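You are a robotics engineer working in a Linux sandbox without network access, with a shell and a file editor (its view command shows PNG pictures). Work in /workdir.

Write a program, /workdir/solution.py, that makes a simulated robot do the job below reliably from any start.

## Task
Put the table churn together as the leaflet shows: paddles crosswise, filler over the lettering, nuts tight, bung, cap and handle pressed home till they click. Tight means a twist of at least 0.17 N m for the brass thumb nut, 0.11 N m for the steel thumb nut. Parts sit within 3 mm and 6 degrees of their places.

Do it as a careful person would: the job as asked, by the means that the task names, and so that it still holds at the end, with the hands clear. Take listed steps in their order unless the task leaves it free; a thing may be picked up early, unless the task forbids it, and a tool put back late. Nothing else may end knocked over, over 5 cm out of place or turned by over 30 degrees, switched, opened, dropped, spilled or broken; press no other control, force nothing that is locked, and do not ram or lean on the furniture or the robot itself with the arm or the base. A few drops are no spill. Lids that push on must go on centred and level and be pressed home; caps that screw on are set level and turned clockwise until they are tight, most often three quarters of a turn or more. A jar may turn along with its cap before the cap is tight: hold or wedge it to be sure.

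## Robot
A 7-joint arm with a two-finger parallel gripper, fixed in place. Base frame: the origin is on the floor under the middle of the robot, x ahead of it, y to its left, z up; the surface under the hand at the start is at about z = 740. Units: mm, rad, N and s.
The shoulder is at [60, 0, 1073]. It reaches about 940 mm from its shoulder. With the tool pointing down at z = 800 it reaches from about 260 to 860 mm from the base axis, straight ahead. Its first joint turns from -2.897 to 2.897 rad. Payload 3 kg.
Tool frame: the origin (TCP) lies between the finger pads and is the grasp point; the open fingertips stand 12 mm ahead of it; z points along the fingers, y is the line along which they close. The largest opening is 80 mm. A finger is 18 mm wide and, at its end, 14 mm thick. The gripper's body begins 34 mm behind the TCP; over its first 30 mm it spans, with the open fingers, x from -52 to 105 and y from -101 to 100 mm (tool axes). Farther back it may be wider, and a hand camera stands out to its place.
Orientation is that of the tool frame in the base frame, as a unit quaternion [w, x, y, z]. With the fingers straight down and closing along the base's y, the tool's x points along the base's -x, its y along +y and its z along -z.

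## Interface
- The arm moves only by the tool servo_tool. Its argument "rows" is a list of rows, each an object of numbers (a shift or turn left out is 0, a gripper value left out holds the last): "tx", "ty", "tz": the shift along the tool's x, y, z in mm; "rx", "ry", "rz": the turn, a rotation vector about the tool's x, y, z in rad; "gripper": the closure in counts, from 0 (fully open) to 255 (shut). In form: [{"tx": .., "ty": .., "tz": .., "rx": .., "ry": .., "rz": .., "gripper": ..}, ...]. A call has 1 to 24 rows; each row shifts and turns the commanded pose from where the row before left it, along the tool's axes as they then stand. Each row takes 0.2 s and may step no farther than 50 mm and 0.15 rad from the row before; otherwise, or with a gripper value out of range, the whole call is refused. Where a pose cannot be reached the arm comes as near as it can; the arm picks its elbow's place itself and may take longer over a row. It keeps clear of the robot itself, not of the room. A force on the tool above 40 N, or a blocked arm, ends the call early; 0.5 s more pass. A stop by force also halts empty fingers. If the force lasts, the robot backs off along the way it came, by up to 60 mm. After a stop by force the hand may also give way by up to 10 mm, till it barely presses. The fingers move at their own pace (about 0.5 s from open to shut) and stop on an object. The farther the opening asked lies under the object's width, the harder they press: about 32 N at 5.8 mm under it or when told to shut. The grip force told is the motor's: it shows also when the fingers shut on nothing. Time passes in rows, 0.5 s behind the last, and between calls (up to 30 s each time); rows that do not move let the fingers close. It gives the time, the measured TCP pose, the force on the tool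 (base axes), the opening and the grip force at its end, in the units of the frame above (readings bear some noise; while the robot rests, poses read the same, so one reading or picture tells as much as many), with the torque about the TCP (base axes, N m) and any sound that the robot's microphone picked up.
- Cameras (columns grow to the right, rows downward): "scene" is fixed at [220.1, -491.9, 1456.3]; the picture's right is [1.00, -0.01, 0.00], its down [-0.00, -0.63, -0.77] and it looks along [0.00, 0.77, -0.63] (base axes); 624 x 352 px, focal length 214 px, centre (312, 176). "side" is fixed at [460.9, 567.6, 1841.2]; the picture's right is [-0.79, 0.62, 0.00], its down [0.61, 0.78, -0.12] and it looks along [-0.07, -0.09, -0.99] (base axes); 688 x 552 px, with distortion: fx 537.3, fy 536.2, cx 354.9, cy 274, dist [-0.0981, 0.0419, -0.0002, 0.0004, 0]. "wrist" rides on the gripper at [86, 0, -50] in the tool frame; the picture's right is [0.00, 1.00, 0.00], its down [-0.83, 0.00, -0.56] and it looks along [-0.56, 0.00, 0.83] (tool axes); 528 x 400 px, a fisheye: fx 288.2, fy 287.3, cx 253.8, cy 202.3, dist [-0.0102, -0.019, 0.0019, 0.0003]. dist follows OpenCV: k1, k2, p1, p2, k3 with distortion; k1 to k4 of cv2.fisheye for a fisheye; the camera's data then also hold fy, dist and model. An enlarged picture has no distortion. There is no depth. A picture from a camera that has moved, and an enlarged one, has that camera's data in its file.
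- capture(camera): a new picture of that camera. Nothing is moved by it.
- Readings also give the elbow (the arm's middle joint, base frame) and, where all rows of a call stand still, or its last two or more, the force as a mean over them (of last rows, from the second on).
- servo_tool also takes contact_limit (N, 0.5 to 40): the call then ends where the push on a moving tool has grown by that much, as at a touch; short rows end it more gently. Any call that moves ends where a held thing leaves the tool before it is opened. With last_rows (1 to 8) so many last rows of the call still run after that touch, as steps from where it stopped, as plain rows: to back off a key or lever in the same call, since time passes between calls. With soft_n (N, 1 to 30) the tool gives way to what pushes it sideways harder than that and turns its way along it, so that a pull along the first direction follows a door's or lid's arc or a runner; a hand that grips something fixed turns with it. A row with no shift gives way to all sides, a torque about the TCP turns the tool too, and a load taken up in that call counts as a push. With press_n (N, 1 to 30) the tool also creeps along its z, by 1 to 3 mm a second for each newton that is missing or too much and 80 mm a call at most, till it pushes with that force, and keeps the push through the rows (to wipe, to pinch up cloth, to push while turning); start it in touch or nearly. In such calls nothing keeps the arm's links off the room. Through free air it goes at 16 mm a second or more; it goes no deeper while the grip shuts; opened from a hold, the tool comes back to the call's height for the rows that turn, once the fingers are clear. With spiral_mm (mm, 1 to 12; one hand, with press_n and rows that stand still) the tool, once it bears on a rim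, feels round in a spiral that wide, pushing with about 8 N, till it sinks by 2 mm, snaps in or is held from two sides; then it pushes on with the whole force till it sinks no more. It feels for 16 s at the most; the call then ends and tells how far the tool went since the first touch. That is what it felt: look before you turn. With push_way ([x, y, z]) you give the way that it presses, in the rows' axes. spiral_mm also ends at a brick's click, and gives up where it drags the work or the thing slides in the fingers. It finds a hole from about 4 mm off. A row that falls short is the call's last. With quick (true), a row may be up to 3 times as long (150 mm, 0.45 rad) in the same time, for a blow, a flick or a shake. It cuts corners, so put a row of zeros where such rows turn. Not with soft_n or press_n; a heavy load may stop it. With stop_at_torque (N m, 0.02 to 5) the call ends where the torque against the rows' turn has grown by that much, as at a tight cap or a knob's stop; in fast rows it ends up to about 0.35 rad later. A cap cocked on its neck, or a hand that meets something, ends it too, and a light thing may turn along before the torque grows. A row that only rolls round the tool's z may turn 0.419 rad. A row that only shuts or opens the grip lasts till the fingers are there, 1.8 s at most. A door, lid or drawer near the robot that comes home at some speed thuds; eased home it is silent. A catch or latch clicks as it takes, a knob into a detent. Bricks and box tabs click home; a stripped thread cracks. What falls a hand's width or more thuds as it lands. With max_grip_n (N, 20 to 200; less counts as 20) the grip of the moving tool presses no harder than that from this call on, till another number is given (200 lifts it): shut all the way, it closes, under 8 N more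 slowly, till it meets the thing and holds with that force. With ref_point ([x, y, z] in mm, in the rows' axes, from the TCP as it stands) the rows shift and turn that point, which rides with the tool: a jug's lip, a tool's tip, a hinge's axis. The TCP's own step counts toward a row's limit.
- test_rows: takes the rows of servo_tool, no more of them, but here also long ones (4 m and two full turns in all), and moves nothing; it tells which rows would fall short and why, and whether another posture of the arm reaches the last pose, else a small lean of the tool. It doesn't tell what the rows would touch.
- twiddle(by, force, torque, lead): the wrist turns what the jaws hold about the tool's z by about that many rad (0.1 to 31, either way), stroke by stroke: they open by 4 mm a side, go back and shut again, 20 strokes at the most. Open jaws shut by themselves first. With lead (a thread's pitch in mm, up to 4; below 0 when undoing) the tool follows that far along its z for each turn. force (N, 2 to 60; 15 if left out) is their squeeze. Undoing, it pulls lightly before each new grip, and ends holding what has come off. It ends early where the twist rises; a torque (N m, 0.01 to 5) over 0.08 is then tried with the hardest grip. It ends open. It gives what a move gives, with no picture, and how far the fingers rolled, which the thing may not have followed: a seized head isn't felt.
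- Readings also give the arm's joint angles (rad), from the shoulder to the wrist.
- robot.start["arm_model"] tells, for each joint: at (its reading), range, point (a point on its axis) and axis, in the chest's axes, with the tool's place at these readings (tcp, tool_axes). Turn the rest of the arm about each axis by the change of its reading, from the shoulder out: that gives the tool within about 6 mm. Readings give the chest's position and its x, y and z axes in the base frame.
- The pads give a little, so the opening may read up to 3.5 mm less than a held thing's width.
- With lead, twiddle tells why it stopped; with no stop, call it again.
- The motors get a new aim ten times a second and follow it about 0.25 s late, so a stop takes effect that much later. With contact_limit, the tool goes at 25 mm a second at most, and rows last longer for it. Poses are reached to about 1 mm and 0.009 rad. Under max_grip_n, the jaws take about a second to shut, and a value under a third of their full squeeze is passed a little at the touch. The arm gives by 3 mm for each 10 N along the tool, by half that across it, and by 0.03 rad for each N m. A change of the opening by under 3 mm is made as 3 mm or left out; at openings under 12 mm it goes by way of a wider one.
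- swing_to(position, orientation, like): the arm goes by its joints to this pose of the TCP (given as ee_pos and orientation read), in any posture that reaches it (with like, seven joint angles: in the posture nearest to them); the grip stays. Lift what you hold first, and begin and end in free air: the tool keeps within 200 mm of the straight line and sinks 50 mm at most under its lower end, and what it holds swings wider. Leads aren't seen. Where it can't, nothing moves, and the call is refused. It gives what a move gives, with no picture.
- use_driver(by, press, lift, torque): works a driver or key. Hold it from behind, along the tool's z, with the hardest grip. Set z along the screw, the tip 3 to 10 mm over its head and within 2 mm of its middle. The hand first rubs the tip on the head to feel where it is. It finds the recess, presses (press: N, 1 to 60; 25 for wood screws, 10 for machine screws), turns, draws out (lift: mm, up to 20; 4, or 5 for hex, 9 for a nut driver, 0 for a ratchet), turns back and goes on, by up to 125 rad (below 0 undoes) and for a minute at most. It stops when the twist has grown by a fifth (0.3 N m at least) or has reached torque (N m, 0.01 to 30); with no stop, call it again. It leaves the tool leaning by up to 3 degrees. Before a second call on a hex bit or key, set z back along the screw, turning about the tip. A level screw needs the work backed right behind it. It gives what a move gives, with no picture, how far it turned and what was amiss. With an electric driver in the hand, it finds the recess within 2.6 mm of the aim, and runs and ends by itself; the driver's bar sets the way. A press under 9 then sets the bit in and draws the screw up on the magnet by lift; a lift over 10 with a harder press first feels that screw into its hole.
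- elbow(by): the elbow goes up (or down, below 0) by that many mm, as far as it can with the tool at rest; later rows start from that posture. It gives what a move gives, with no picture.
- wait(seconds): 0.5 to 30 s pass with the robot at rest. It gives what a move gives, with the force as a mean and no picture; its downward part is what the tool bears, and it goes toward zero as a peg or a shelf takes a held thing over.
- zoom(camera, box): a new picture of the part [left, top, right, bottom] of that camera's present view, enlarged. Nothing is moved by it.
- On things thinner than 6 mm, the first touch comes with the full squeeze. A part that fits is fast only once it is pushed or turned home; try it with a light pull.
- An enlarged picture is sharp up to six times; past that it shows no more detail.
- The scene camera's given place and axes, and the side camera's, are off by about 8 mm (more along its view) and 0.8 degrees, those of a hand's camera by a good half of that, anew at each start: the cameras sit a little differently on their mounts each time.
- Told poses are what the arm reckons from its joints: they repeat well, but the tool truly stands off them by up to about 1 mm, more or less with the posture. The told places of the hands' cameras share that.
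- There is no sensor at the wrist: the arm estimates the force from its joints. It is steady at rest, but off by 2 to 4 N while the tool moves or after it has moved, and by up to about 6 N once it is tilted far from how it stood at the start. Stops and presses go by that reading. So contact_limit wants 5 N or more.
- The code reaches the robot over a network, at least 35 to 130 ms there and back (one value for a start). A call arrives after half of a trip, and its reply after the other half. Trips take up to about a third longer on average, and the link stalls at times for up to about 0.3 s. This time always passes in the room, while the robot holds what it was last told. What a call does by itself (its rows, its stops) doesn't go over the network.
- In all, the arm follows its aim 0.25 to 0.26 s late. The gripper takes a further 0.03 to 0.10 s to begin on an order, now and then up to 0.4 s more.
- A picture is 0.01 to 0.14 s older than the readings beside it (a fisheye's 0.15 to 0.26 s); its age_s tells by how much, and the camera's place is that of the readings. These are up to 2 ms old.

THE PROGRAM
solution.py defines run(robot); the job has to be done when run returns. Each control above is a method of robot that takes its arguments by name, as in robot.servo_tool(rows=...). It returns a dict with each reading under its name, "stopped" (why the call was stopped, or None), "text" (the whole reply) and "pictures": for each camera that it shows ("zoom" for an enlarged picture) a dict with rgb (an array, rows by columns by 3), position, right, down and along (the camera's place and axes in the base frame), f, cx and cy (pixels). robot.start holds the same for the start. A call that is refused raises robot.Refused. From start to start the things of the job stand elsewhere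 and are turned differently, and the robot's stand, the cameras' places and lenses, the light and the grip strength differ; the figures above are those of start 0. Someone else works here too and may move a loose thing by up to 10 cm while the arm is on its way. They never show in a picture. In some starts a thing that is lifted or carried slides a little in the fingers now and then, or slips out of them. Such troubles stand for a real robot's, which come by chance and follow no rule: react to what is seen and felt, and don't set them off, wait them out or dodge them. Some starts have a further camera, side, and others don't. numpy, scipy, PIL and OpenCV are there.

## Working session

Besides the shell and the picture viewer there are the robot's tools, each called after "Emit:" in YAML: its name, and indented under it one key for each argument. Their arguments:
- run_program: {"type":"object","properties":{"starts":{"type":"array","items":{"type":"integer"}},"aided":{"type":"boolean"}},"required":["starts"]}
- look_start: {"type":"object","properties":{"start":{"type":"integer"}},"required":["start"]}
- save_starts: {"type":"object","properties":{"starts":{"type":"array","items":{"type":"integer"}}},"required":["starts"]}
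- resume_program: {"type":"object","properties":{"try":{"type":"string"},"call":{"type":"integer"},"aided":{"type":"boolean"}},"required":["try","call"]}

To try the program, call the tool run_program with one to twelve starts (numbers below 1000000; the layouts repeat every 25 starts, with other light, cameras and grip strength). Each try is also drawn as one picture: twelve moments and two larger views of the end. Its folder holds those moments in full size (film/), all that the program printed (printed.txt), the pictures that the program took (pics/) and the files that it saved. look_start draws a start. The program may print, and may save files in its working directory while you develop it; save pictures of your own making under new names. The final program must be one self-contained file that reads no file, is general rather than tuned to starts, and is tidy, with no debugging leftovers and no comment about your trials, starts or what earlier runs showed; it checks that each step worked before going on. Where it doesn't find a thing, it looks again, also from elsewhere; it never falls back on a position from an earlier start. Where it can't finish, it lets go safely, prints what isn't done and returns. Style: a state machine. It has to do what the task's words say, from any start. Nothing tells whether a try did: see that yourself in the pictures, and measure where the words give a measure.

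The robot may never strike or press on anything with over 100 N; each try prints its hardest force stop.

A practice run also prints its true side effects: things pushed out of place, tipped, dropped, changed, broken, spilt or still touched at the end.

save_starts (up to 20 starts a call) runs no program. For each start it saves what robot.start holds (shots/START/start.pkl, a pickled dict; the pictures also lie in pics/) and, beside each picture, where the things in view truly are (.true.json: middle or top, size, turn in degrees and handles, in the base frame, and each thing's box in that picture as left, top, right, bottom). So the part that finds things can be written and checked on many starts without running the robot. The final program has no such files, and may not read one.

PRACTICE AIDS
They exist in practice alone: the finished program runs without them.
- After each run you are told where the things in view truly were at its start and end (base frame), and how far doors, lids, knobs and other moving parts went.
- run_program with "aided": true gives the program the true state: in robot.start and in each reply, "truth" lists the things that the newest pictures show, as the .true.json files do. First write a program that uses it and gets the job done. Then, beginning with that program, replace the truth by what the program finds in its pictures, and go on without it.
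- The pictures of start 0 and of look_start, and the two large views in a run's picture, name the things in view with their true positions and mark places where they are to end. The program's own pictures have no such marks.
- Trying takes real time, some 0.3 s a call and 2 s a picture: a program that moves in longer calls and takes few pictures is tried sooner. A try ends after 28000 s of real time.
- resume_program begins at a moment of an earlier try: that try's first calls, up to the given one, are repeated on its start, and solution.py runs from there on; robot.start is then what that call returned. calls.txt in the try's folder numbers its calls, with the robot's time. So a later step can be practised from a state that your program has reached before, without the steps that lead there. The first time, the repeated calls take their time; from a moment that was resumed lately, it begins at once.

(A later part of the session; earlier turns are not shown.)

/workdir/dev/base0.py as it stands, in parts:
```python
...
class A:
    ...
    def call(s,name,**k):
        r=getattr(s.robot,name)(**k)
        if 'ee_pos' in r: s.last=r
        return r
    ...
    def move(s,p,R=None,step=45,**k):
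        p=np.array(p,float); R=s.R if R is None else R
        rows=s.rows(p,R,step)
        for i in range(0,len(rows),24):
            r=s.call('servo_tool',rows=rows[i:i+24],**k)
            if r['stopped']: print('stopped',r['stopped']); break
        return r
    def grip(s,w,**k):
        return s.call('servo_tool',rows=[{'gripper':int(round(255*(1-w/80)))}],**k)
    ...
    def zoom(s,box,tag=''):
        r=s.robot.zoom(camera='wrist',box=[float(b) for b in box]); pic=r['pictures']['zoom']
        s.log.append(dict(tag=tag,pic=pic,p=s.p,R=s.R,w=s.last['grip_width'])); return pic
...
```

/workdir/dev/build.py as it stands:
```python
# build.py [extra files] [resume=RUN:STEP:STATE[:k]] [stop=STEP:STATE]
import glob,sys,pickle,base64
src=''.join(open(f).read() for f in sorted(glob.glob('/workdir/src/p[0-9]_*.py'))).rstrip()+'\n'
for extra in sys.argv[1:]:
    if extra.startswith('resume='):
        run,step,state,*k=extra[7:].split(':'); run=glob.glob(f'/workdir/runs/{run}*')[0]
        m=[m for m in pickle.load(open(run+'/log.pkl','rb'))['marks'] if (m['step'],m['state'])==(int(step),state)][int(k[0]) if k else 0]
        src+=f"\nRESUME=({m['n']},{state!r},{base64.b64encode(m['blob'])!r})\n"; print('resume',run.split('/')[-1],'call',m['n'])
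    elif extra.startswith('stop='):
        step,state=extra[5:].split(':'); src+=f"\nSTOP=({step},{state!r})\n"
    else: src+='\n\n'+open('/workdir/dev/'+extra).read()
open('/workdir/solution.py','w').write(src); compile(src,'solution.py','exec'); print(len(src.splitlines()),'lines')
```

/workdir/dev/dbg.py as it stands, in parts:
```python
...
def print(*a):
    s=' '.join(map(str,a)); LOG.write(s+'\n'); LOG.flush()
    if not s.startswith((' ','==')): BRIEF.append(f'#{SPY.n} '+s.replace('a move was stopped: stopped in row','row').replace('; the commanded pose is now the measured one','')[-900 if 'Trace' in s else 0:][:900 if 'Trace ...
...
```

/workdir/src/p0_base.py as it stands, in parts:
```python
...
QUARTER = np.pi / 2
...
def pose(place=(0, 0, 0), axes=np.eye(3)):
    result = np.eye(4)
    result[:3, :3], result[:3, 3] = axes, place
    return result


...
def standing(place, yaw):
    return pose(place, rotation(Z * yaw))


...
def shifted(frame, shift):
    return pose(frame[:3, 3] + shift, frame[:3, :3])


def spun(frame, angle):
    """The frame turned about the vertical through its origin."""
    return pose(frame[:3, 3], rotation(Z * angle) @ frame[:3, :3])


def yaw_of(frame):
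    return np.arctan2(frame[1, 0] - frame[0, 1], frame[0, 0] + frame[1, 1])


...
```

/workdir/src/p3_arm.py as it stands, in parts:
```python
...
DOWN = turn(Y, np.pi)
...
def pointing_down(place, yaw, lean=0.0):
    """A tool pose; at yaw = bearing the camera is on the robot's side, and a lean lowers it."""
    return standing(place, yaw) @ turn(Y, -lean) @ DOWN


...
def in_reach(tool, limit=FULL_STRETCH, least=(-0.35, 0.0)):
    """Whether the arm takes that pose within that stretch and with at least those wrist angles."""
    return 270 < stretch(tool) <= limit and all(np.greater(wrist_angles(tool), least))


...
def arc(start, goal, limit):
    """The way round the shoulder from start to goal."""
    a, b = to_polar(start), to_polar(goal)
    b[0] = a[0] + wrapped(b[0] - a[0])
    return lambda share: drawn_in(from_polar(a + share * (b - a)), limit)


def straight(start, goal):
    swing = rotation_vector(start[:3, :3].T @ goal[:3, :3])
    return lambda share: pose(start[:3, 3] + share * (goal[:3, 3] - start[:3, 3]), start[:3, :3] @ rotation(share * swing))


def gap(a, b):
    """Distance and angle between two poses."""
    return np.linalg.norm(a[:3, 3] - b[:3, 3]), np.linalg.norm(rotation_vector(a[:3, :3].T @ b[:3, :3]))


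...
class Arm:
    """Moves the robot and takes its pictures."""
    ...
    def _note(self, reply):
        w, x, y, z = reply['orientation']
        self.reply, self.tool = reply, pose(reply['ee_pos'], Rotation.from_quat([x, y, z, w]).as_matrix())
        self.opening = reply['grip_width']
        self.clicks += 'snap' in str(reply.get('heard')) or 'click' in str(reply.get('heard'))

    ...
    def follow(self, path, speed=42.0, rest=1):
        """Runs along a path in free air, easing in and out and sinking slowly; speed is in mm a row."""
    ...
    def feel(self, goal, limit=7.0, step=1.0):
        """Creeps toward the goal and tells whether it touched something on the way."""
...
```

```bash
cd /workdir; cat > dev/zm.py <<'E'
import sys,glob,cv2,numpy as np
run=glob.glob(f'/workdir/runs/{sys.argv[1]}*')[0]; lo,hi=map(int,sys.argv[2:4])
calls=[l.split() for l in open(run+'/calls.txt') if l.split() and l.split()[0].isdigit()]
z=[int(c[0]) for c in calls if c[-1]=='zoom']; p=sorted(glob.glob(run+'/pics/*_zoom.png'))
print(len(z),len(p))
ims=[]
for n,f in zip(z,p):
    if lo<=n<=hi:
        im=cv2.resize(cv2.imread(f),(400,400)); cv2.putText(im,f'{n} {f[-12:-9]}',(5,22),0,.7,(0,255,255),2); ims.append(im)
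while len(ims)%4: ims.append(np.zeros((400,400,3),np.uint8))
cv2.imwrite(sys.argv[4] if len(sys.argv)>4 else '/workdir/dev/m.png',np.vstack([np.hstack(ims[i:i+4]) for i in range(0,len(ims),4)]))
E
python3 dev/zm.py 043_start114 296 344 /workdir/dev/m114.png; python3 dev/zm.py 043_start115 315 364 /workdir/dev/m115.png; cat src/p1_shapes.py | sed -n 150,301p
```

```text
141 141
142 142
    for ring in ((3.5, 0), (9.5, FLANGE[0]), (9.5, FLANGE[1])):
        shape.ring(*ring)
    shape.skin((4, 1), (4, FLANGE[0] - 1))
    shape.ring(1.8, SPINDLE_LENGTH)
    shape.skin((3, 141), (3, 150.5))
    return shape


def paddle_shape():
    blades = [Block(x, (-3.95, 3.95), (0, 24)) for x in ((-50, -10), (10, 50))]
    shape = Shape(2, Round(12, (0, 24), bores=(SQUARE_BORE,)), *blades)
    shape.ring(12, 24)
    shape.ring(12, 0)
    for side in (-1, 1):
        for z in (0, 24):
            shape.line((side * 12, -3.95, z), (side * 50, -3.95, z), (side * 50, 3.95, z), (side * 12, 3.95, z))
        for y in (-3.95, 3.95):
            shape.line((side * 50, y, 0), (side * 50, y, 24))
    shape.pitch = 1
    shape.square(5.4, 24)
    shape.square(5.4, 0)
    return shape


def collar_shape():
    shape = Shape(1.2, Round(12.9, (0, 14), bores=(Round(7.5, THROUGH),)))
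    shape.skin((12.9, 1), (12.9, 13))
    for z, inward in ((0, 1), (14, -1)):
        shape.ring(12.8, z + 0.3 * inward)
        shape.ring(7.5, z + inward)
    return shape


def lid_shape():
    middle = Round(7.7, THROUGH)
    shape = Shape(4, Round(61.8, (0, DISC_TOP), bores=(middle, Round(11.3, THROUGH, y=FILLER_Y))),
                  Block((-66, 66), (-13, 13), (7, BAR_TOP), (middle,)),
                  Block((-90, -62), (-13, 13), (0, LUG_TOP)), Block((62, 90), (-13, 13), (0, LUG_TOP)),
                  Round(9, (7, POST_BOSS), y=POST_Y), Round(4, (21, 41), y=POST_Y), Round(2.9, (40, POST_TOP), y=POST_Y))
    shape.ring(61.8, DISC_TOP)
    shape.line(*[(66 * a, 13 * b, BAR_TOP) for a, b in ((1, 1), (-1, 1), (-1, -1), (1, -1), (1, 1))])
    for side in (-1, 1):
        shape.line((-59, 13 * side, DISC_TOP), (59, 13 * side, DISC_TOP))
        shape.line(*[(side * x, y, LUG_TOP) for x, y in ((66, -13), (90, -13), (90, 13), (66, 13))])
    shape.pitch = 1.6
    for side in (-1, 1):
        shape.ring(3.7, LUG_TOP, x=side * STUD_X)
    shape.ring(7.7, BAR_TOP)
    shape.ring(11.3, DISC_TOP, y=FILLER_Y)
    shape.ring(9, POST_BOSS, y=POST_Y)
    shape.ring(9, DISC_TOP, y=POST_Y)
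    shape.skin((4, 24), (4, 40), y=POST_Y)
    shape.skin((2.9, 43), (2.9, 52), y=POST_Y)
    return shape


def nut_shape(radius, height):
    boss = 0.623 * radius
    shape = Shape(1.0, Round(radius, (3, height), bores=(Round(3.28, THROUGH),)), Round(boss - 0.5, (0, 3.5), bores=(Round(4.2, THROUGH),)))
    shape.ring(radius, height)
    shape.ring(radius, 3)
    shape.skin((radius, 3.5), (radius, height - 0.5))
    shape.pitch = 0.6
    for ring in ((3.28, height), (3.28, 0.85), (4.2, 0), (boss - 0.5, 0), (boss, 0.5)):
        shape.ring(*ring)
    return shape


def bung_shape():
    shape = Shape(1.3, Round(13.9, (7.9, 23.4)), Round(9.42, (0, 8.4)))
    shape.ring(14.4, 7.9)
    shape.ring(9.42, 0)
    shape.skin((14.5, 8.4), (14.5, 22.45), (14.03, 23.53), (12.95, 24), (11.95, 24.01))
    return shape


def pinion_shape():
    shape = Shape(1.0, Round(10.5, (0, 20), bores=(SQUARE_BORE,)), Round(11.5, (0, 7.9), bores=(SQUARE_BORE,)))
    shape.ring(10.5, 20)
    shape.square(5.45, 20)
    shape.square(5.45, 0)
    shape.skin((10.5, 9), (10.5, 19.5))
    for angle in around(12) + 0.143:
        shape.line(*apply(turn(Z, angle), [(11.5, -1.4, 8), (14.5, -0.95, 8), (14.5, 0.95, 8), (11.5, 1.4, 8)]))
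        shape.solids += (Round(1.2, (0, 8), *12.9 * heading(angle)[:2]),)
    return shape


def cap_shape():
    shape = Shape(1.0, Round(9, (0, 13.6)), Round(4, (13, 16.5)))
    shape.ring(9, 0)
    shape.ring(9, 13.6)
    shape.ring(4.2, 0)
    shape.skin((9, 0.5), (9, 13.1))
    return shape


def wheel_shape():
    spokes = Block((-26, 26), (-3.5, 3.5), (0, 5)), Block((-3.5, 3.5), (-26, 26), (0, 5))
    shape = Shape(1.8, Round(33, (0, 6.5), bores=(Round(25, THROUGH),)), Round(10, (0, WHEEL_HUB)), *spokes,
                  Block((9, 24), (-3.5, 3.5), (0, 13)), Round(6, (0, CRANK_BOSS), CRANK_X),
                  Round(3, (23, CRANK_TOP - 0.8), CRANK_X))
    shape.ring(25, 6.5)
    for angle in around(4)[1:]:
        for y in (-3.5, 3.5):
            shape.line(*apply(turn(Z, angle), [(10, y, 5), (24.5, y, 5)]))
    shape.pitch = 1.0
    shape.ring(9.7, WHEEL_HUB)
    shape.ring(4.3, WHEEL_HUB)
    shape.ring(5.8, CRANK_BOSS, CRANK_X)
    shape.skin((6, 8), (6, CRANK_BOSS - 1), x=CRANK_X)
    shape.skin((3, CRANK_BOSS + 1), (3, CRANK_TOP - 1.5), x=CRANK_X)
    return shape


def handle_shape():
    shape = Shape(1.2, Round(8, (0, 22)), Round(9.2, (22, 39.5)), Round(10.45, (26.5, 36)), Round(6, (39, 41.5)))
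    shape.skin((8, 1), (8, 18), (10.5, 26.5), (10.5, 36), (10.2, 37.6), (9.2, 39.3), (7.4, 40.8), (4.5, 41.7))
    shape.ring(7.8, 0.3)
    shape.ring(8, 18)
    return shape


def holder_shape():
    shape = Shape(3, Block((-30, 30), (-30, 30), (0, 18), (Round(4.5, THROUGH),)))
    shape.square(30, 18)
    shape.square(30, 0)
    return shape


def stud_shape():
    shape = Shape(0.8, Round(2.95, (-16, -0.7)))
    shape.skin((2.95, -14), (2.95, -1.5))
    return shape


@lru_cache(maxsize=None)
def hand_shape(opening):
    """The gripper and its camera in the tool frame, with the edges of the finger pads."""
    blocks = [Block((-22, 22), (-104, 104), (-48, -34)), Block((-33, 33), (-104, 104), (-100, -48))]
    for side in (-1, 1):
        for half, (near, far), z in ((9, (0, 14.5), (-5, 12)), (10, (7, 19), (-15, -5)), (10.5, (12, 27), (-34, -15))):
            blocks.append(Block((-half, half), tuple(sorted(side * (opening / 2 + y) for y in (near, far))), z))
    shape = Shape(1.0, *blocks)
    for side in (-1, 1):
        face, back = side * opening / 2, side * (opening / 2 + 9.5)
        shape.line((9, back, -4), (9, back, 8))
        shape.line((9, face + side, 9.8), (9, back, 9.8))
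        shape.line((-9, face + side * 1.5, -4.8), (-9, back - side * 2, -4.8))
    return shape
```

View /workdir/dev/m114.png

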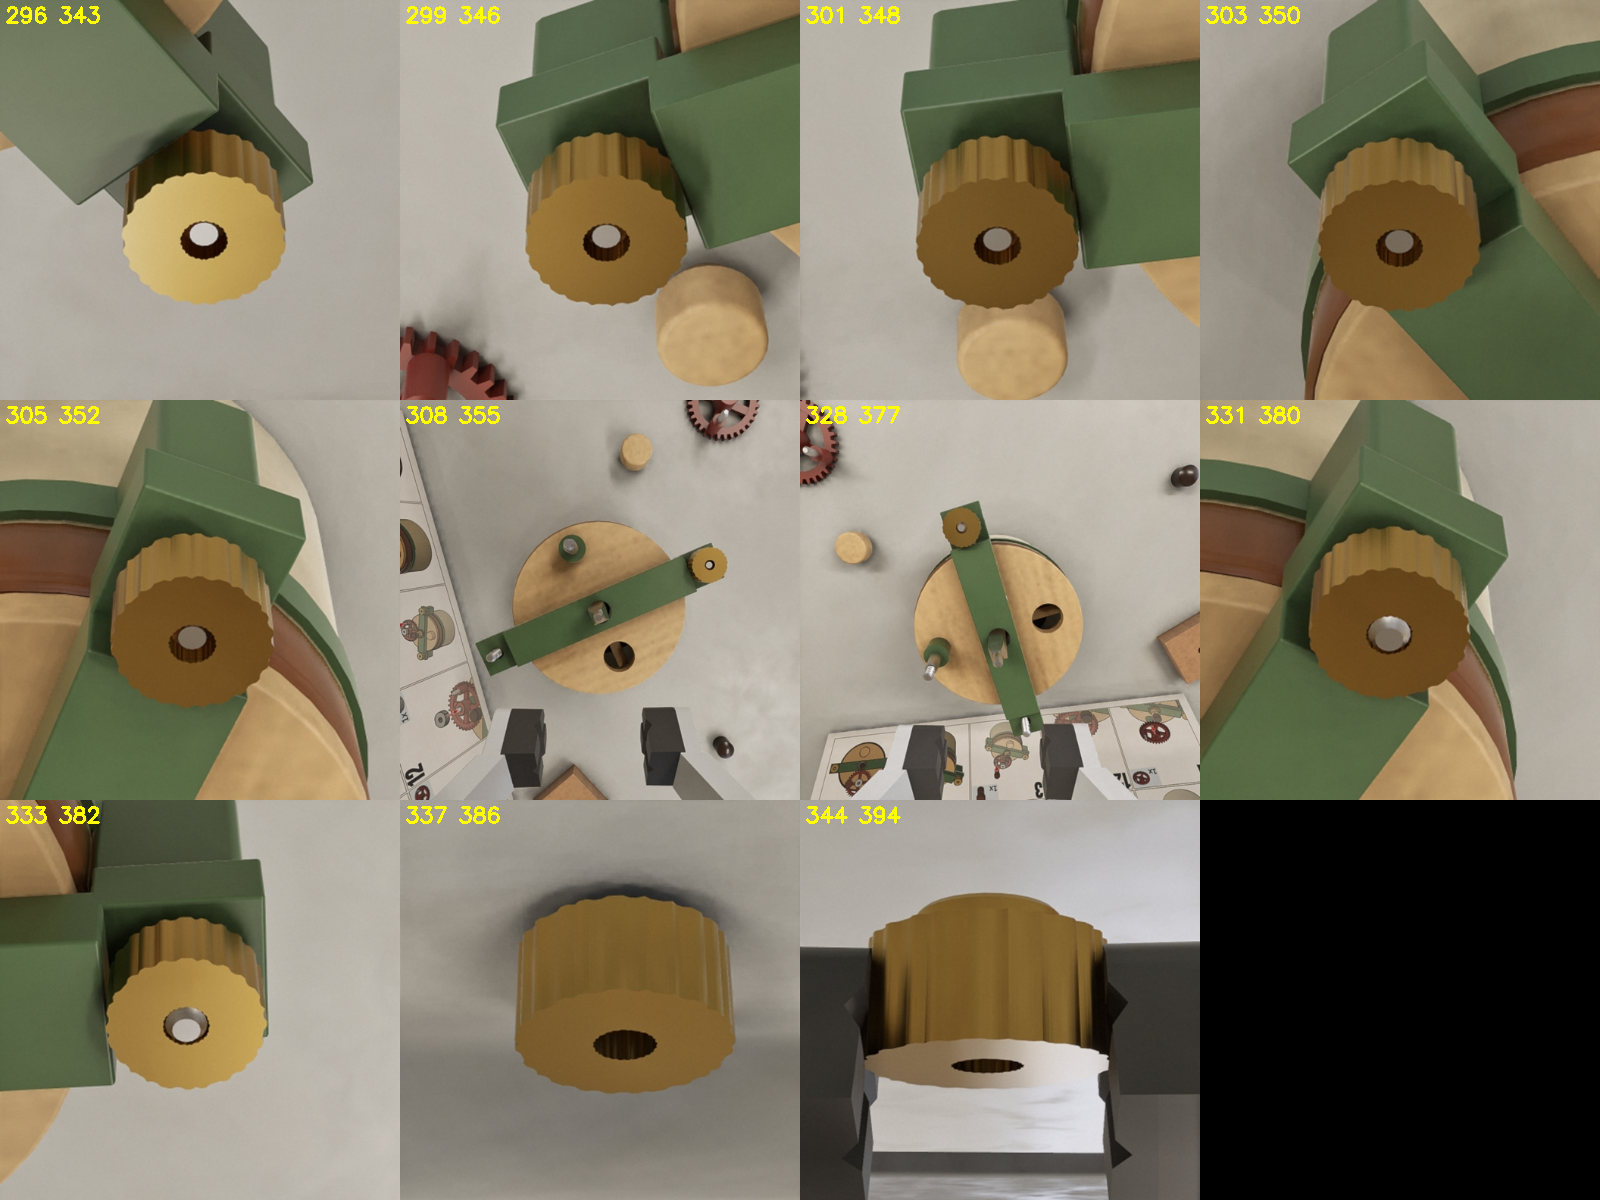

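```bash
cd /workdir; sed -n 250,297p runs/043_start114/calls.txt | awk '{printf "%s|", $0} END {print ""}'; echo;  sed -n 270,316p runs/043_start115/calls.txt | awk '{printf "%s|", $0} END {print ""}'; echo; sed -n 330,385p runs/041_start106/calls.txt | awk '{printf "%s|", $0} END {print ""}'; echo; sed -n 370,441p runs/041_start109/calls.txt | awk '{printf "%s|", $0} END {print ""}'
```

```text
250 549.1 s servo_tool|251 549.1 s zoom|252 551.2 s servo_tool|253 553.6 s servo_tool|254 554.7 s servo_tool|255 557.5 s servo_tool|256 559.5 s servo_tool|257 561.6 s servo_tool|258 561.7 s zoom|259 563.7 s servo_tool|260 563.7 s zoom|261 563.9 s zoom|262 565.7 s servo_tool|263 567.7 s servo_tool|264 569.6 s servo_tool|265 573.5 s servo_tool|266 574.5 s servo_tool|267 576.2 s servo_tool|268 578.0 s servo_tool|269 580.1 s servo_tool|270 580.2 s zoom|271 581.7 s servo_tool|272 584.7 s servo_tool|273 588.0 s servo_tool|274 590.6 s servo_tool|275 593.0 s servo_tool|276 595.0 s servo_tool|277 599.1 s servo_tool|278 603.5 s servo_tool|279 607.6 s servo_tool|280 611.9 s servo_tool|281 616.2 s servo_tool|282 621.1 s servo_tool|283 626.1 s servo_tool|284 630.0 s servo_tool|285 632.0 s wait|286 633.2 s servo_tool|287 636.3 s servo_tool|288 637.9 s servo_tool|289 641.5 s servo_tool|290 641.5 s zoom|291 644.6 s servo_tool|292 646.9 s servo_tool|293 647.0 s zoom|294 650.4 s servo_tool|295 651.4 s elbow|296 651.5 s zoom|297 657.0 s servo_tool|

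270 593.6 s servo_tool|271 593.7 s zoom|272 595.5 s servo_tool|273 598.7 s servo_tool|274 601.9 s servo_tool|275 606.5 s servo_tool|276 611.1 s servo_tool|277 611.2 s zoom|278 613.3 s servo_tool|279 615.7 s servo_tool|280 616.9 s servo_tool|281 619.7 s servo_tool|282 621.8 s servo_tool|283 625.6 s servo_tool|284 625.7 s zoom|285 627.7 s servo_tool|286 627.8 s zoom|287 628.1 s zoom|288 630.1 s servo_tool|289 632.1 s servo_tool|290 634.1 s servo_tool|291 637.5 s servo_tool|292 638.7 s servo_tool|293 640.5 s servo_tool|294 642.3 s servo_tool|295 644.9 s servo_tool|296 645.0 s zoom|297 646.7 s servo_tool|298 650.5 s servo_tool|299 654.1 s servo_tool|300 656.7 s servo_tool|301 659.7 s servo_tool|302 661.7 s servo_tool|303 665.1 s servo_tool|304 667.2 s wait|305 668.5 s servo_tool|306 671.7 s servo_tool|307 673.4 s servo_tool|308 676.6 s servo_tool|309 676.6 s zoom|310 679.8 s servo_tool|311 682.4 s servo_tool|312 682.6 s zoom|313 685.4 s servo_tool|314 686.3 s elbow|315 686.4 s zoom|316 692.0 s servo_tool|

330 754.3 s servo_tool|331 758.2 s servo_tool|332 762.0 s servo_tool|333 764.3 s wait|334 765.5 s servo_tool|335 768.7 s servo_tool|336 770.4 s servo_tool|337 773.6 s servo_tool|338 773.7 s zoom|339 777.0 s servo_tool|340 777.1 s zoom|341 785.6 s servo_tool|342 790.4 s servo_tool|343 790.5 s zoom|344 793.7 s servo_tool|345 796.3 s servo_tool|346 796.5 s zoom|347 798.9 s servo_tool|348 799.0 s zoom|349 804.6 s servo_tool|350 809.8 s servo_tool|351 809.9 s zoom|352 812.8 s servo_tool|353 812.9 s zoom|354 816.7 s servo_tool|355 816.8 s zoom|356 820.0 s servo_tool|357 820.2 s zoom|358 822.1 s servo_tool|359 825.3 s servo_tool|360 825.5 s zoom|361 827.3 s servo_tool|362 831.4 s servo_tool|363 835.2 s servo_tool|364 837.8 s servo_tool|365 840.7 s servo_tool|366 842.7 s servo_tool|367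 847.5 s servo_tool|368 851.5 s servo_tool|369 856.1 s servo_tool|370 860.3 s servo_tool|371 865.0 s servo_tool|372 869.5 s servo_tool|373 873.8 s servo_tool|374 878.0 s servo_tool|375 882.4 s servo_tool|376 887.5 s servo_tool|377 891.3 s servo_tool|378 896.0 s servo_tool|379 900.5 s servo_tool|380 904.6 s servo_tool|381 906.2 s servo_tool|382 910.6 s servo_tool|383 918.2 s twiddle|384 922.6 s servo_tool|385 930.2 s twiddle|

370 812.2 s servo_tool|371 812.3 s zoom|372 812.5 s zoom|373 814.4 s servo_tool|374 816.3 s servo_tool|375 818.3 s servo_tool|376 820.6 s servo_tool|377 824.5 s servo_tool|378 825.6 s servo_tool|379 827.4 s servo_tool|380 829.2 s servo_tool|381 831.8 s servo_tool|382 831.8 s zoom|383 833.4 s servo_tool|384 837.0 s servo_tool|385 840.6 s servo_tool|386 843.1 s servo_tool|387 846.0 s servo_tool|388 847.9 s servo_tool|389 851.7 s servo_tool|390 855.9 s servo_tool|391 860.8 s servo_tool|392 865.6 s servo_tool|393 869.8 s servo_tool|394 874.1 s servo_tool|395 876.2 s wait|396 877.4 s servo_tool|397 880.5 s servo_tool|398 882.1 s servo_tool|399 883.2 s elbow|400 886.3 s servo_tool|401 886.4 s zoom|402 889.5 s servo_tool|403 891.9 s servo_tool|404 891.9 s zoom|405 895.1 s servo_tool|406 895.2 s zoom|407 898.5 s servo_tool|408 898.6 s zoom|409 903.6 s servo_tool|410 908.5 s servo_tool|411 909.5 s elbow|412 909.6 s zoom|413 912.1 s servo_tool|414 913.3 s elbow|415 913.3 s zoom|416 916.7 s servo_tool|417 916.8 s zoom|418 918.7 s servo_tool|419 921.9 s servo_tool|420 922.0 s zoom|421 923.6 s servo_tool|422 926.2 s servo_tool|423 929.7 s servo_tool|424 932.3 s servo_tool|425 934.8 s servo_tool|426 936.8 s servo_tool|427 940.5 s servo_tool|428 944.8 s servo_tool|429 949.0 s servo_tool|430 953.3 s servo_tool|431 957.5 s servo_tool|432 961.8 s servo_tool|433 966.0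 s servo_tool|434 970.4 s servo_tool|435 974.6 s servo_tool|436 978.8 s servo_tool|437 980.0 s servo_tool|438 984.3 s servo_tool|439 991.8 s twiddle|440 996.1 s servo_tool|441 1003.6 s twiddle|
```

```bash
cd /workdir; cat > solution.py <<'E'
def run(robot):
    s=robot.start
    print({k:v for k,v in s.items() if k not in ('pictures','truth','arm_model','text')})
    r=robot.wait(seconds=1.0); print({k:v for k,v in r.items() if k not in ('pictures','truth','text')})
    robot.zoom(camera='wrist',box=[150,150,400,400])
    robot.capture(camera='wrist')
E
```

```text
(no output)
```

Emit:
resume_program:
  try: "043_start115"
  call: 303
  aided: true

```text
start 115: the program ran to its end; ended at 667 s after 3 calls; force stops 1, the hardest at 40 N; side effects: churn nut2 is still touched; picture: runs/044_start115/film.png
truly, at the start (base frame, mm): churn crock middle [502.0, 399.0, 804.0], turned -78.0 degrees; churn spindle middle [426.0, 583.0, 821.0], turned -34.0 degrees; churn paddle middle [398.0, 750.0, 752.0], turned -87.0 degrees; churn paddle middle [205.0, 606.0, 752.0], turned -50.0 degrees; paddle collar middle [495.0, 220.0, 747.0], turned 62.0 degrees; churn lid middle [915.0, 106.0, 767.0], turned 74.0 degrees; churn pinion middle [320.0, 363.0, 750.0], turned 127.0 degrees; crank wheel middle [648.0, 255.0, 760.0], turned -138.0 degrees; brass thumb nut middle [403.0, 506.0, 747.0], turned 148.0 degrees; brass thumb nut middle [639.0, 81.0, 747.0], turned -49.0 degrees; spindle cap middle [157.0, 543.0, 748.0], turned -107.0 degrees; steel thumb nut middle [813.0, 238.0, 746.0], turned -15.0 degrees; crank handle middle [661.0, 163.0, 750.0], turned -24.0 degrees; filler bung middle [675.0, 457.0, 752.0], turned -150.0 degrees
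truly, at the end (base frame, mm): churn crock middle [502.0, 399.0, 804.0], turned -78.0 degrees; churn spindle middle [502.0, 399.0, 824.0], turned 12.0 degrees; churn paddle middle [502.0, 399.0, 820.0], turned -168.0 degrees; churn paddle middle [502.0, 399.0, 782.0], turned -78.0 degrees; paddle collar middle [502.0, 399.0, 801.0], turned 93.0 degrees; churn lid middle [502.0, 400.0, 867.0], turned -77.0 degrees; churn pinion middle [320.0, 363.0, 750.0], turned 127.0 degrees; crank wheel middle [648.0, 255.0, 760.0], turned -138.0 degrees; brass thumb nut middle [403.0, 506.0, 747.0], turned 148.0 degrees; brass thumb nut middle [519.0, 323.0, 865.0], turned -16.0 degrees; spindle cap middle [157.0, 543.0, 748.0], turned -107.0 degrees; steel thumb nut middle [813.0, 238.0, 746.0], turned -15.0 degrees; crank handle middle [661.0, 163.0, 750.0], turned -24.0 degrees; filler bung middle [675.0, 457.0, 752.0], turned -150.0 degrees; spindle holder middle [429.0, 586.0, 749.0], turned -49.0 degrees; table churn leaflet middle [712.0, 677.0, 873.0], turned -48.0 degrees
{'stopped': 'stopped in row 13: the force on the tool passed its limit at 40 N (the readings are from after the stop); the commanded pose is now the measured one', 'time_s': 665.1, 'ee_pos': [518.0, 321.0, 874.9], 'orientation': [-0.004, -0.614, 0.789, -0.001], 'wrist_force': [1.9, 1.6, -0.4], 'moment': [-0.25, 0.1, -0.07], 'grip_width': 21.4, 'grasp_force': 37.4, 'joint angles': [0.293, 0.349, 0.316, 2.18, -0.182, 0.644, -0.585], 'elbow': [227.2, 77.0, 1342.9], "joints allow a turn about the tool's z of": [3.491, -3.491], 'chest position': [0.0, 0.2, 1072.9], 'chest axes': [[1.0, 0.0, 0.0], [0.0, 1.0, 0.0], [0.0, 0.0, 1.0]], 'stops so far': '1, the hardest at 40 N', 'stopped in row 13': 'the force on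 the tool passed its limit at 40 N (the readings are from after the stop); the commanded pose is now the measured one'}
{'stopped': None, 'time_s': 666.7, 'ee_pos': [518.0, 321.0, 874.9], 'orientation': [-0.004, -0.615, 0.789, -0.001], 'wrist_force': [2.3, 1.7, -0.4], 'mean force': [2.22, 1.67, -0.4], 'moment': [-0.27, 0.11, -0.08], 'grip_width': 21.4, 'grasp_force': 37.1, 'joint angles': [0.291, 0.349, 0.318, 2.18, -0.182, 0.644, -0.586], 'elbow': [227.2, 77.0, 1342.9], 'chest position': [0.0, 0.2, 1072.9], 'chest axes': [[1.0, 0.0, 0.0], [0.0, 1.0, 0.0], [0.0, 0.0, 1.0]], 'stops so far': '1, the hardest at 40 N'}
```

```bash
cd /workdir; cat > dev/r1.py <<'E'
def run(robot):
    arm=Arm.__new__(Arm); arm.robot=robot; arm.clicks=0; arm._note(robot.start)
    def show(tag):
        r=arm.reply; print(tag,r['ee_pos'],'yaw',round(np.degrees(yaw_of(arm.tool@DOWN)),1),'tilt',np.round(arm.tool[:2,2],4),'F',r['wrist_force'],'M',r['moment'],'w',r['grip_width'],np.round(r['joint angles'],2),(r['stopped'] or '')[:50])
    def truth():
        r=robot.capture(camera='wrist'); t=r['truth']; t=t if isinstance(t,list) else t['things']
        for x in t:
            if 'brass' in x['name'] or 'lid' in x['name'] or 'crock' in x['name']: print('   ',x['name'],x['centre'],x.get('yaw'),x.get('tilt'))
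    show('start'); truth()
    base=arm.tool
    # crosswise to the bar
    cross=standing(base[:3,3],np.radians(-78+0))@DOWN
    cross=min([cross,spun(cross,np.pi)],key=lambda c:gap(c,base)[1])
    for sign in (1,):
        arm.follow(straight(arm.tool,spun(cross,0.5))); show('back')
        arm.grip(0); show('shut')
        for k in range(9):
            arm.call('servo_tool',rows=[{'rz':0.15},{},{}]); show(f'turn{k}')
        truth()
E
cd dev; python3 build.py r1.py
```

```text
2170 lines
```

Emit:
resume_program:
  try: "043_start115"
  call: 302
  aided: true

```text
start 115: the program ran to its end; ended at 679 s after 13 calls; force stops 0; side effects: churn lid is still touched; churn nut2 is still touched; picture: runs/045_start115/film.png
truly, at the start (base frame, mm): churn crock middle [502.0, 399.0, 804.0], turned -78.0 degrees; churn spindle middle [426.0, 583.0, 821.0], turned -34.0 degrees; churn paddle middle [398.0, 750.0, 752.0], turned -87.0 degrees; churn paddle middle [205.0, 606.0, 752.0], turned -50.0 degrees; paddle collar middle [495.0, 220.0, 747.0], turned 62.0 degrees; churn lid middle [915.0, 106.0, 767.0], turned 74.0 degrees; churn pinion middle [320.0, 363.0, 750.0], turned 127.0 degrees; crank wheel middle [648.0, 255.0, 760.0], turned -138.0 degrees; brass thumb nut middle [403.0, 506.0, 747.0], turned 148.0 degrees; brass thumb nut middle [639.0, 81.0, 747.0], turned -49.0 degrees; spindle cap middle [157.0, 543.0, 748.0], turned -107.0 degrees; steel thumb nut middle [813.0, 238.0, 746.0], turned -15.0 degrees; crank handle middle [661.0, 163.0, 750.0], turned -24.0 degrees; filler bung middle [675.0, 457.0, 752.0], turned -150.0 degrees
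truly, at the end (base frame, mm): churn crock middle [502.0, 398.0, 804.0], turned -78.0 degrees; churn spindle middle [502.0, 399.0, 824.0], turned 12.0 degrees; churn paddle middle [503.0, 399.0, 820.0], turned -168.0 degrees; churn paddle middle [502.0, 399.0, 782.0], turned -78.0 degrees; paddle collar middle [503.0, 398.0, 801.0], turned 93.0 degrees; churn lid middle [502.0, 398.0, 867.0], turned -78.0 degrees; churn pinion middle [320.0, 363.0, 750.0], turned 127.0 degrees; crank wheel middle [648.0, 255.0, 760.0], turned -138.0 degrees; brass thumb nut middle [403.0, 506.0, 747.0], turned 148.0 degrees; brass thumb nut middle [519.0, 322.0, 865.0], turned -59.0 degrees; spindle cap middle [157.0, 543.0, 748.0], turned -107.0 degrees; steel thumb nut middle [813.0, 238.0, 746.0], turned -15.0 degrees; crank handle middle [661.0, 163.0, 750.0], turned -24.0 degrees; filler bung middle [675.0, 457.0, 752.0], turned -150.0 degrees; spindle holder middle [429.0, 586.0, 749.0], turned -49.0 degrees; table churn leaflet middle [712.0, 677.0, 873.0], turned -48.0 degrees
start [518.0, 322.0, 876.0] yaw 12.2 tilt [0.002  0.0002] F [0.0, 0.7, 1.8] M [-0.01, -0.13, -0.08] w 32.0 [ 0.47  0.33  0.14  2.19 -0.08  0.62  0.46] 
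    churn crock [502.0, 399.0, 804.0] -78.0 0
    churn lid [502.0, 398.0, 867.0] -77.0 0
    brass thumb nut [403.0, 506.0, 747.0] 148.0 0
    brass thumb nut [519.0, 323.0, 865.0] 21.0 4
back [517.9, 321.8, 875.4] yaw 130.5 tilt [-0.0025 -0.0054] F [-1.6, 1.0, 1.6] M [0.04, -0.28, -0.11] w 32.0 [ 0.14  0.37  0.47  2.18 -0.28  0.65 -1.47] 
shut [517.9, 321.8, 875.3] yaw 130.5 tilt [-0.0025 -0.0054] F [-2.3, 0.3, 0.8] M [0.09, -0.38, -0.1] w 22.1 [ 0.14  0.37  0.47  2.18 -0.28  0.65 -1.47] 
turn0 [518.0, 321.8, 875.2] yaw 122.0 tilt [-0.0029 -0.0052] F [0.6, 1.0, 1.9] M [-0.16, -0.02, 0.0] w 22.1 [ 0.16  0.37  0.45  2.18 -0.26  0.65 -1.33] 
turn1 [517.7, 321.6, 874.9] yaw 113.6 tilt [-0.0061 -0.0056] F [-1.8, 0.4, 1.7] M [0.01, -0.08, -0.06] w 21.8 [ 0.18  0.36  0.43  2.18 -0.25  0.65 -1.2 ] 
turn2 [518.0, 321.5, 874.9] yaw 105.0 tilt [-0.0052 -0.0035] F [0.0, -0.4, -2.5] M [0.16, -0.17, -0.07] w 21.8 [ 0.21  0.36  0.4   2.18 -0.23  0.65 -1.06] 
turn3 [518.0, 321.5, 874.9] yaw 96.3 tilt [-0.0068 -0.0046] F [-0.4, -1.7, -3.4] M [0.24, -0.05, -0.1] w 21.8 [ 0.23  0.36  0.38  2.18 -0.22  0.65 -0.92] 
turn4 [517.8, 321.5, 874.9] yaw 87.7 tilt [-0.0029 -0.0056] F [-1.2, 2.9, -0.9] M [-0.19, -0.18, -0.1] w 21.8 [ 0.26  0.35  0.35  2.18 -0.2   0.64 -0.78] 
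turn5 [517.8, 321.6, 874.9] yaw 79.0 tilt [-0.0046 -0.0038] F [-1.2, 3.2, -1.8] M [-0.08, -0.15, 0.02] w 21.8 [ 0.28  0.35  0.33  2.18 -0.19  0.64 -0.64] 
turn6 [517.7, 321.6, 874.9] yaw 70.5 tilt [-0.0033 -0.0023] F [0.9, 0.6, -2.8] M [-0.01, -0.04, -0.04] w 21.8 [ 0.3   0.35  0.31  2.18 -0.17  0.64 -0.5 ] 
turn7 [518.1, 321.6, 874.9] yaw 61.8 tilt [-0.0045 -0.0003] F [0.3, -0.6, -1.2] M [0.02, -0.13, -0.08] w 21.8 [ 0.32  0.35  0.28  2.18 -0.16  0.64 -0.36] 
turn8 [518.1, 321.7, 874.9] yaw 53.2 tilt [-0.0045 -0.    ] F [-0.8, 1.2, -3.2] M [-0.22, -0.3, -0.05] w 21.8 [ 0.35  0.34  0.26  2.18 -0.14  0.64 -0.22] 
    churn crock [502.0, 398.0, 804.0] -78.0 0
    churn lid [502.0, 398.0, 867.0] -78.0 0
    brass thumb nut [403.0, 506.0, 747.0] 148.0 0
    brass thumb nut [519.0, 322.0, 865.0] -59.0 0
```

```bash
cd /workdir; for d in runs/040_* runs/041_* runs/043_*; do echo -n "$d: "; python3 - "$d" <<'E'
import sys
c=[l.split() for l in open(sys.argv[1]+'/calls.txt') if l.split() and l.split()[0].isdigit()]
g=[];last=-99
for i,x in enumerate(c):
    if x[-1]=='twiddle':
        n=int(x[0]); dt=float(x[1])-float(c[i-1][1])
        if n-last>3: g.append([n])
        g[-1].append(round(dt)); last=n
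print(g)
E
done; cat runs/043_start114/printed.txt; ls runs/040_start100
```

```text
runs/040_start100: [[511, 8, 8, 8, 13, 19], [532, 8, 8, 9, 9, 12, 17], [806, 7, 7, 7, 7, 13, 12]]
runs/040_start101: [[400, 7, 8, 8, 11, 12], [421, 7, 9, 16, 11], [632, 7, 7, 7, 7, 11, 11]]
runs/040_start102: [[376, 8, 8, 8, 12, 13], [397, 8, 8, 9, 12, 11], [671, 7, 7, 7, 14, 11]]
runs/040_start103: [[374, 8], [386, 8, 8, 12, 11], [405, 8, 8, 9, 12, 13], [598, 7, 8, 8, 14, 12]]
runs/040_start104: [[361, 8, 8, 8, 11, 25], [382, 8, 8, 10, 12, 12], [638, 7, 7, 8, 12, 12]]
runs/040_start105: [[412, 8, 8, 8, 14, 9], [433, 8, 8, 10, 13, 16], [670, 7, 7, 7, 7, 11, 11]]
runs/041_start106: [[383, 8, 8, 8, 8, 8, 15, 31], [410, 8, 9, 10, 11, 11], [612, 7, 7, 7, 14, 11]]
runs/041_start107: [[340, 8, 8, 8, 14, 17], [361, 8, 8, 10, 12, 19], [579, 7, 7, 7, 8, 8, 11, 12]]
runs/041_start108: [[411, 8, 8, 8, 23, 17], [432, 8, 8, 11, 11, 9], [628, 7, 7, 7, 8, 12, 12]]
runs/041_start109: [[439, 8, 8, 8, 8, 8, 14, 16], [464, 8, 8, 9, 11, 16], [678, 7, 7, 7, 8, 11, 12]]
runs/041_start110: [[408, 8, 8, 8, 13, 16], [429, 8, 8, 9, 12, 9], [669, 7, 7, 7, 7, 12, 12]]
runs/041_start111: [[404, 8, 8, 8, 13, 14], [425, 8, 9, 10, 12, 10], [622, 8, 8, 8, 13, 11]]
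runs/043_start112: [[346, 8, 8, 8, 13, 12], [367, 8, 8, 16, 12], [585, 7, 7, 7, 12, 11]]
runs/043_start113: [[413, 8, 8, 8, 15, 9], [434, 7, 7, 9, 13, 9], [700, 7, 7, 7, 7, 13, 12]]
runs/043_start114: [[398, 8, 8, 8, 12, 17], [419, 14, 9], [609, 7, 7, 8, 7, 12, 12]]
runs/043_start115: [[410, 16, 8, 8, 13, 12], [431, 8, 8, 9, 13, 12], [629, 7, 7, 7, 7, 13, 12]]
runs/043_start116: [[416, 7, 8, 8, 11, 25], [437, 12, 17], [645, 7, 8, 7, 7, 12, 12]]
runs/043_start117: [[516, 8, 8, 8, 16, 10], [537, 8, 8, 10, 11, 13], [731, 7, 7, 7, 7, 11, 12]]
first brass nut: the nut was not turned: stopped in row 14: the force on the tool passed its limit at 40 N (the readings are from after the stop); the commanded pose is now the measured one
The churn is put together.
calls.txt
film
film.png
pics
printed.txt
solution.py
```

```bash
cd /workdir; cat > dev/r2.py <<'E'
def run(robot):
    arm=Arm.__new__(Arm); arm.robot=robot; arm.clicks=0; arm._note(robot.start)
    def show(tag):
        r=arm.reply; print(tag,r['ee_pos'],'yaw',round(np.degrees(yaw_of(arm.tool@DOWN)),1),'F',r['wrist_force'],'M',r['moment'],'w',r['grip_width'],{k:v for k,v in r.items() if 'roll' in k or 'turned' in k or k=='heard'},(r['stopped'] or '')[:150])
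    def truth():
        r=robot.capture(camera='wrist'); t=r['truth']; t=t if isinstance(t,list) else t['things']
        nut=min([x for x in t if 'brass' in x['name']],key=lambda x:np.linalg.norm(np.array(x['centre'])-arm.tool[:3,3]))
        lid=[x for x in t if 'lid' in x['name']][0]
        print('    nut',nut['centre'],nut['yaw'],'lid',lid['centre'],lid['yaw']); return nut,lid
    show('start'); nut,lid=truth()
    arm.move(shifted(arm.tool,(905-arm.tool[2,3])*Z),speed=8)
    base=arm.tool
    opts=[pointing_down((*nut['centre'][:2],905),np.radians(lid['yaw'])+QUARTER+a) for a in (0,np.pi)]
    opts=[o for o in opts if in_reach(spun(o,1.0)) and in_reach(spun(o,-1.0))]
    entry=min(opts,key=awkwardness)
    arm.grip(32)
    arm.follow(arc(arm.tool,entry,712)); arm.move(entry); entry=shifted(entry,-26*Z); arm.move(entry,speed=8); show('entry')
    arm.feel(shifted(entry,-8*Z),5,0.6); show('felt')
    start=spun(shifted(entry,(arm.tool[2,3]+0.9-entry[2,3])*Z),0.95)
    arm.move(pose(start[:3,3],entry[:3,:3]))
    for k in range(8):
        arm.follow(straight(arm.tool,start)); show('at')
        r=arm.call('twiddle',by=1.9,force=25.0,torque=0.17,lead=0.05); show('tw'); 
        if k==0: print(r['text'][:700])
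        truth()
        if r['stopped']: break
    for tq in (0.196,0.247):
        arm.follow(straight(arm.tool,start)); r=arm.call('twiddle',by=1.9,force=25.0,torque=tq,lead=0.05); show(f'tw{tq}'); truth()
    print(r['text'][:700])
E
cd dev; python3 build.py r2.py
```

```text
2180 lines
```

Emit:
resume_program:
  try: "043_start114"
  call: 422
  aided: true

```text
start 114: the program ran to its end; ended at 1109 s after 18 calls; force stops 1, the hardest at 40 N; side effects: none; picture: runs/046_start114/film.png
truly, at the start (base frame, mm): churn crock middle [614.0, 395.0, 804.0], turned -119.0 degrees; churn spindle middle [502.0, 584.0, 821.0], turned 4.0 degrees; churn paddle middle [447.0, 493.0, 752.0], turned 109.0 degrees; churn paddle middle [254.0, 508.0, 752.0], turned 60.0 degrees; paddle collar middle [451.0, 657.0, 747.0], turned 106.0 degrees; churn lid middle [808.0, 217.0, 767.0], turned -52.0 degrees; churn pinion middle [395.0, 290.0, 750.0], turned 0.0 degrees; crank wheel middle [632.0, 168.0, 760.0], turned 106.0 degrees; brass thumb nut middle [485.0, 712.0, 747.0], turned 104.0 degrees; brass thumb nut middle [512.0, 282.0, 747.0], turned -2.0 degrees; spindle cap middle [412.0, 439.0, 748.0], turned -169.0 degrees; steel thumb nut middle [689.0, 107.0, 746.0], turned -92.0 degrees; crank handle middle [428.0, 224.0, 750.0], turned 91.0 degrees; filler bung middle [669.0, 260.0, 752.0], turned 147.0 degrees
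truly, at the end (base frame, mm): churn crock middle [611.0, 395.0, 804.0], turned -122.0 degrees; churn spindle middle [611.0, 395.0, 824.0], turned -32.0 degrees; churn paddle middle [611.0, 394.0, 820.0], turned -32.0 degrees; churn paddle middle [612.0, 395.0, 782.0], turned 58.0 degrees; paddle collar middle [611.0, 394.0, 801.0], turned 105.0 degrees; churn lid middle [611.0, 394.0, 867.0], turned -122.0 degrees; churn pinion middle [395.0, 290.0, 750.0], turned 0.0 degrees; crank wheel middle [632.0, 168.0, 760.0], turned 106.0 degrees; brass thumb nut middle [652.0, 461.0, 859.0], turned 111.0 degrees; brass thumb nut middle [570.0, 328.0, 860.0], turned -157.0 degrees; spindle cap middle [412.0, 439.0, 748.0], turned -169.0 degrees; steel thumb nut middle [689.0, 107.0, 746.0], turned -92.0 degrees; crank handle middle [428.0, 224.0, 750.0], turned 91.0 degrees; filler bung middle [669.0, 260.0, 752.0], turned 147.0 degrees; spindle holder middle [503.0, 587.0, 749.0], turned -11.0 degrees; table churn leaflet middle [771.0, 570.0, 873.0], turned -39.0 degrees
start [570.7, 327.7, 905.6] yaw -1.9 F [-1.4, 1.8, -0.7] M [-0.2, -0.2, -0.06] w 33.9 {} 
    nut [570.0, 328.0, 860.0] -16.0 lid [611.0, 394.0, 867.0] -122.0
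entry [569.5, 328.4, 878.6] yaw 147.7 F [0.5, 0.8, -0.7] M [-0.09, -0.03, 0.12] w 31.0 {} 
felt [570.3, 328.2, 875.2] yaw 148.1 F [0.5, 0.8, -0.2] M [-0.04, 0.08, 0.0] w 31.0 {} stopped in row 8: the force on the tool changed by as much as was asked; the commanded pose now lies on the row's line, as far along as the tool got
at [569.8, 328.0, 875.8] yaw -157.6 F [-0.4, 2.0, 0.2] M [-0.19, -0.01, 0.01] w 31.0 {} 
tw [569.6, 328.1, 875.7] yaw 163.2 F [-1.3, 1.0, -1.0] M [-0.06, -0.15, -0.03] w 34.5 {'fingers rolled': 0.524} the twist at the wrist rose to the torque asked for
time_s: 1062.7
ee_pos: [569.6, 328.1, 875.7]
orientation: [0.001, 0.989, -0.146, 0.001]
wrist_force: [-1.3, 1.0, -1.0]
mean force: [-1.33, 1.06, -1.0]
moment: [-0.06, -0.15, -0.03]
grip_width: 34.5
grasp_force: 0.1
joint angles: [0.065, 0.503, 0.529, 1.995, -0.374, 0.737, -2.03]
elbow: [272.0, 54.9, 1315.1]
chest position: [0.1, -0.1, 1073.0]
chest axes: [[1.0, 0.0, 0.0], [0.0, 1.0, 0.0], [0.0, 0.0, 1.0]]
stops so far: 1, the hardest at 40 N
fingers rolled: 0.524
strokes: 2
stopped: the twist at the wrist rose to the torque asked for
    nut [570.0, 328.0, 860.0] -45.0 lid [611.0, 394.0, 867.0] -122.0
tw0.196 [569.6, 328.5, 876.4] yaw 129.1 F [-0.7, 1.2, -0.5] M [-0.13, -0.06, -0.06] w 34.5 {'fingers rolled': 1.239} the twist at the wrist rose to the torque asked for
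    nut [570.0, 328.0, 860.0] -106.0 lid [611.0, 394.0, 867.0] -122.0
tw0.247 [569.9, 328.1, 876.1] yaw 83.2 F [0.4, 1.3, 0.1] M [-0.05, 0.07, 0.06] w 34.5 {'fingers rolled': 1.902} 
    nut [570.0, 328.0, 860.0] -157.0 lid [611.0, 394.0, 867.0] -122.0
time_s: 1108.9
ee_pos: [569.9, 328.1, 876.1]
orientation: [0.002, -0.664, 0.748, 0.002]
wrist_force: [0.4, 1.3, 0.1]
mean force: [0.44, 1.21, -0.07]
moment: [-0.05, 0.07, 0.06]
grip_width: 34.5
grasp_force: 0.0
joint angles: [0.272, 0.457, 0.309, 2.005, -0.202, 0.705, -0.747]
elbow: [255.9, 81.1, 1321.8]
chest position: [0.1, -0.1, 1073.0]
chest axes: [[1.0, 0.0, 0.0], [0.0, 1.0, 0.0], [0.0, 0.0, 1.0]]
stops so far: 1, the hardest at 40 N
fingers rolled: 1.902
strokes: 3
```

```bash
cd /workdir; grep -n "BAR_TOP\b.*=\|LUG_TOP.*=\|STUD_TOP.*=" src/p1_shapes.py | head; cat > dev/r3.py <<'E'
def run(robot):
    arm=Arm.__new__(Arm); arm.robot=robot; arm.clicks=0; arm._note(robot.start)
    def things():
        r=robot.capture(camera='wrist'); t=r['truth']; return t if isinstance(t,list) else t['things']
    def truth():
        t=things()
        nut=min([x for x in t if 'brass' in x['name']],key=lambda x:np.linalg.norm(np.array(x['centre'])-arm.tool[:3,3]))
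        return nut,[x for x in t if 'lid' in x['name']][0]
    def show(tag):
        r=arm.reply; nut,lid=truth()
        print(tag,'z',r['ee_pos'][2],'Fz',r['wrist_force'][2],'roll',r.get('fingers rolled'),'n',r.get('strokes'),r.get('heard') or '',(r['stopped'] or '-')[-28:],'| nut',nut['centre'][2],nut['yaw'],'lid',lid['centre'],lid['yaw'])
    nut,lid=truth(); print(nut)
    first=np.array(nut['centre']); second=2*np.array(lid['centre'])-first
    for place,plan in ((first,[(1.6,0.17)]*6+[(1.6,0.196)]*2+[(0.9,0.196)]*2+[(0.9,0.247)]*3+[(0.9,0.3)]*2),(second,[(1.6,0.17),(0.9,0.17),(1.6,0.196),(0.9,0.196),(0.9,0.247),(0.9,0.247),(0.9,0.3),(0.9,0.3)])):
        arm.move(shifted(arm.tool,(935-arm.tool[2,3])*Z),speed=8)
        opts=[pointing_down((*place[:2],935),np.radians(lid['yaw'])+QUARTER+a) for a in (0,np.pi)]
        opts=[o for o in opts if in_reach(spun(o,1.0)) and in_reach(spun(o,-1.0))]
        entry=min(opts,key=awkwardness)
        arm.grip(32)
        arm.follow(arc(arm.tool,entry,712)); arm.move(entry); entry=shifted(entry,-56*Z); arm.move(entry,speed=8)
        arm.feel(shifted(entry,-8*Z),5,0.6); show('felt'); z0=arm.tool[2,3]
        arm.move(shifted(entry,(z0+1.5-entry[2,3])*Z))
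        for h,tq in plan:
            start=spun(shifted(entry,(z0+h-entry[2,3])*Z),0.95)
            arm.follow(straight(arm.tool,start)); za=arm.tool[2,3]
            arm.call('twiddle',by=1.9,force=25.0,torque=tq,lead=0.05); show(f'h{h} tq{tq} from {za}')
E
cd dev; python3 build.py r3.py
```

```text
117:STUD_X, STUD_TOP, RIM, BEARING_TOP = 78.0, 128.0, 98.2, 25.8
119:BAR_TOP, LUG_TOP, DISC_TOP, FILLER_Y, POST_Y, POST_BOSS, POST_TOP = 21.7, 11.6, 7.6, -37.2, 46.0, 22.0, 53.0
134:        shape.skin((2.95, 101), (2.95, STUD_TOP - 2), x=side * STUD_X)
196:        shape.ring(3.7, LUG_TOP, x=side * STUD_X)
2177 lines
```

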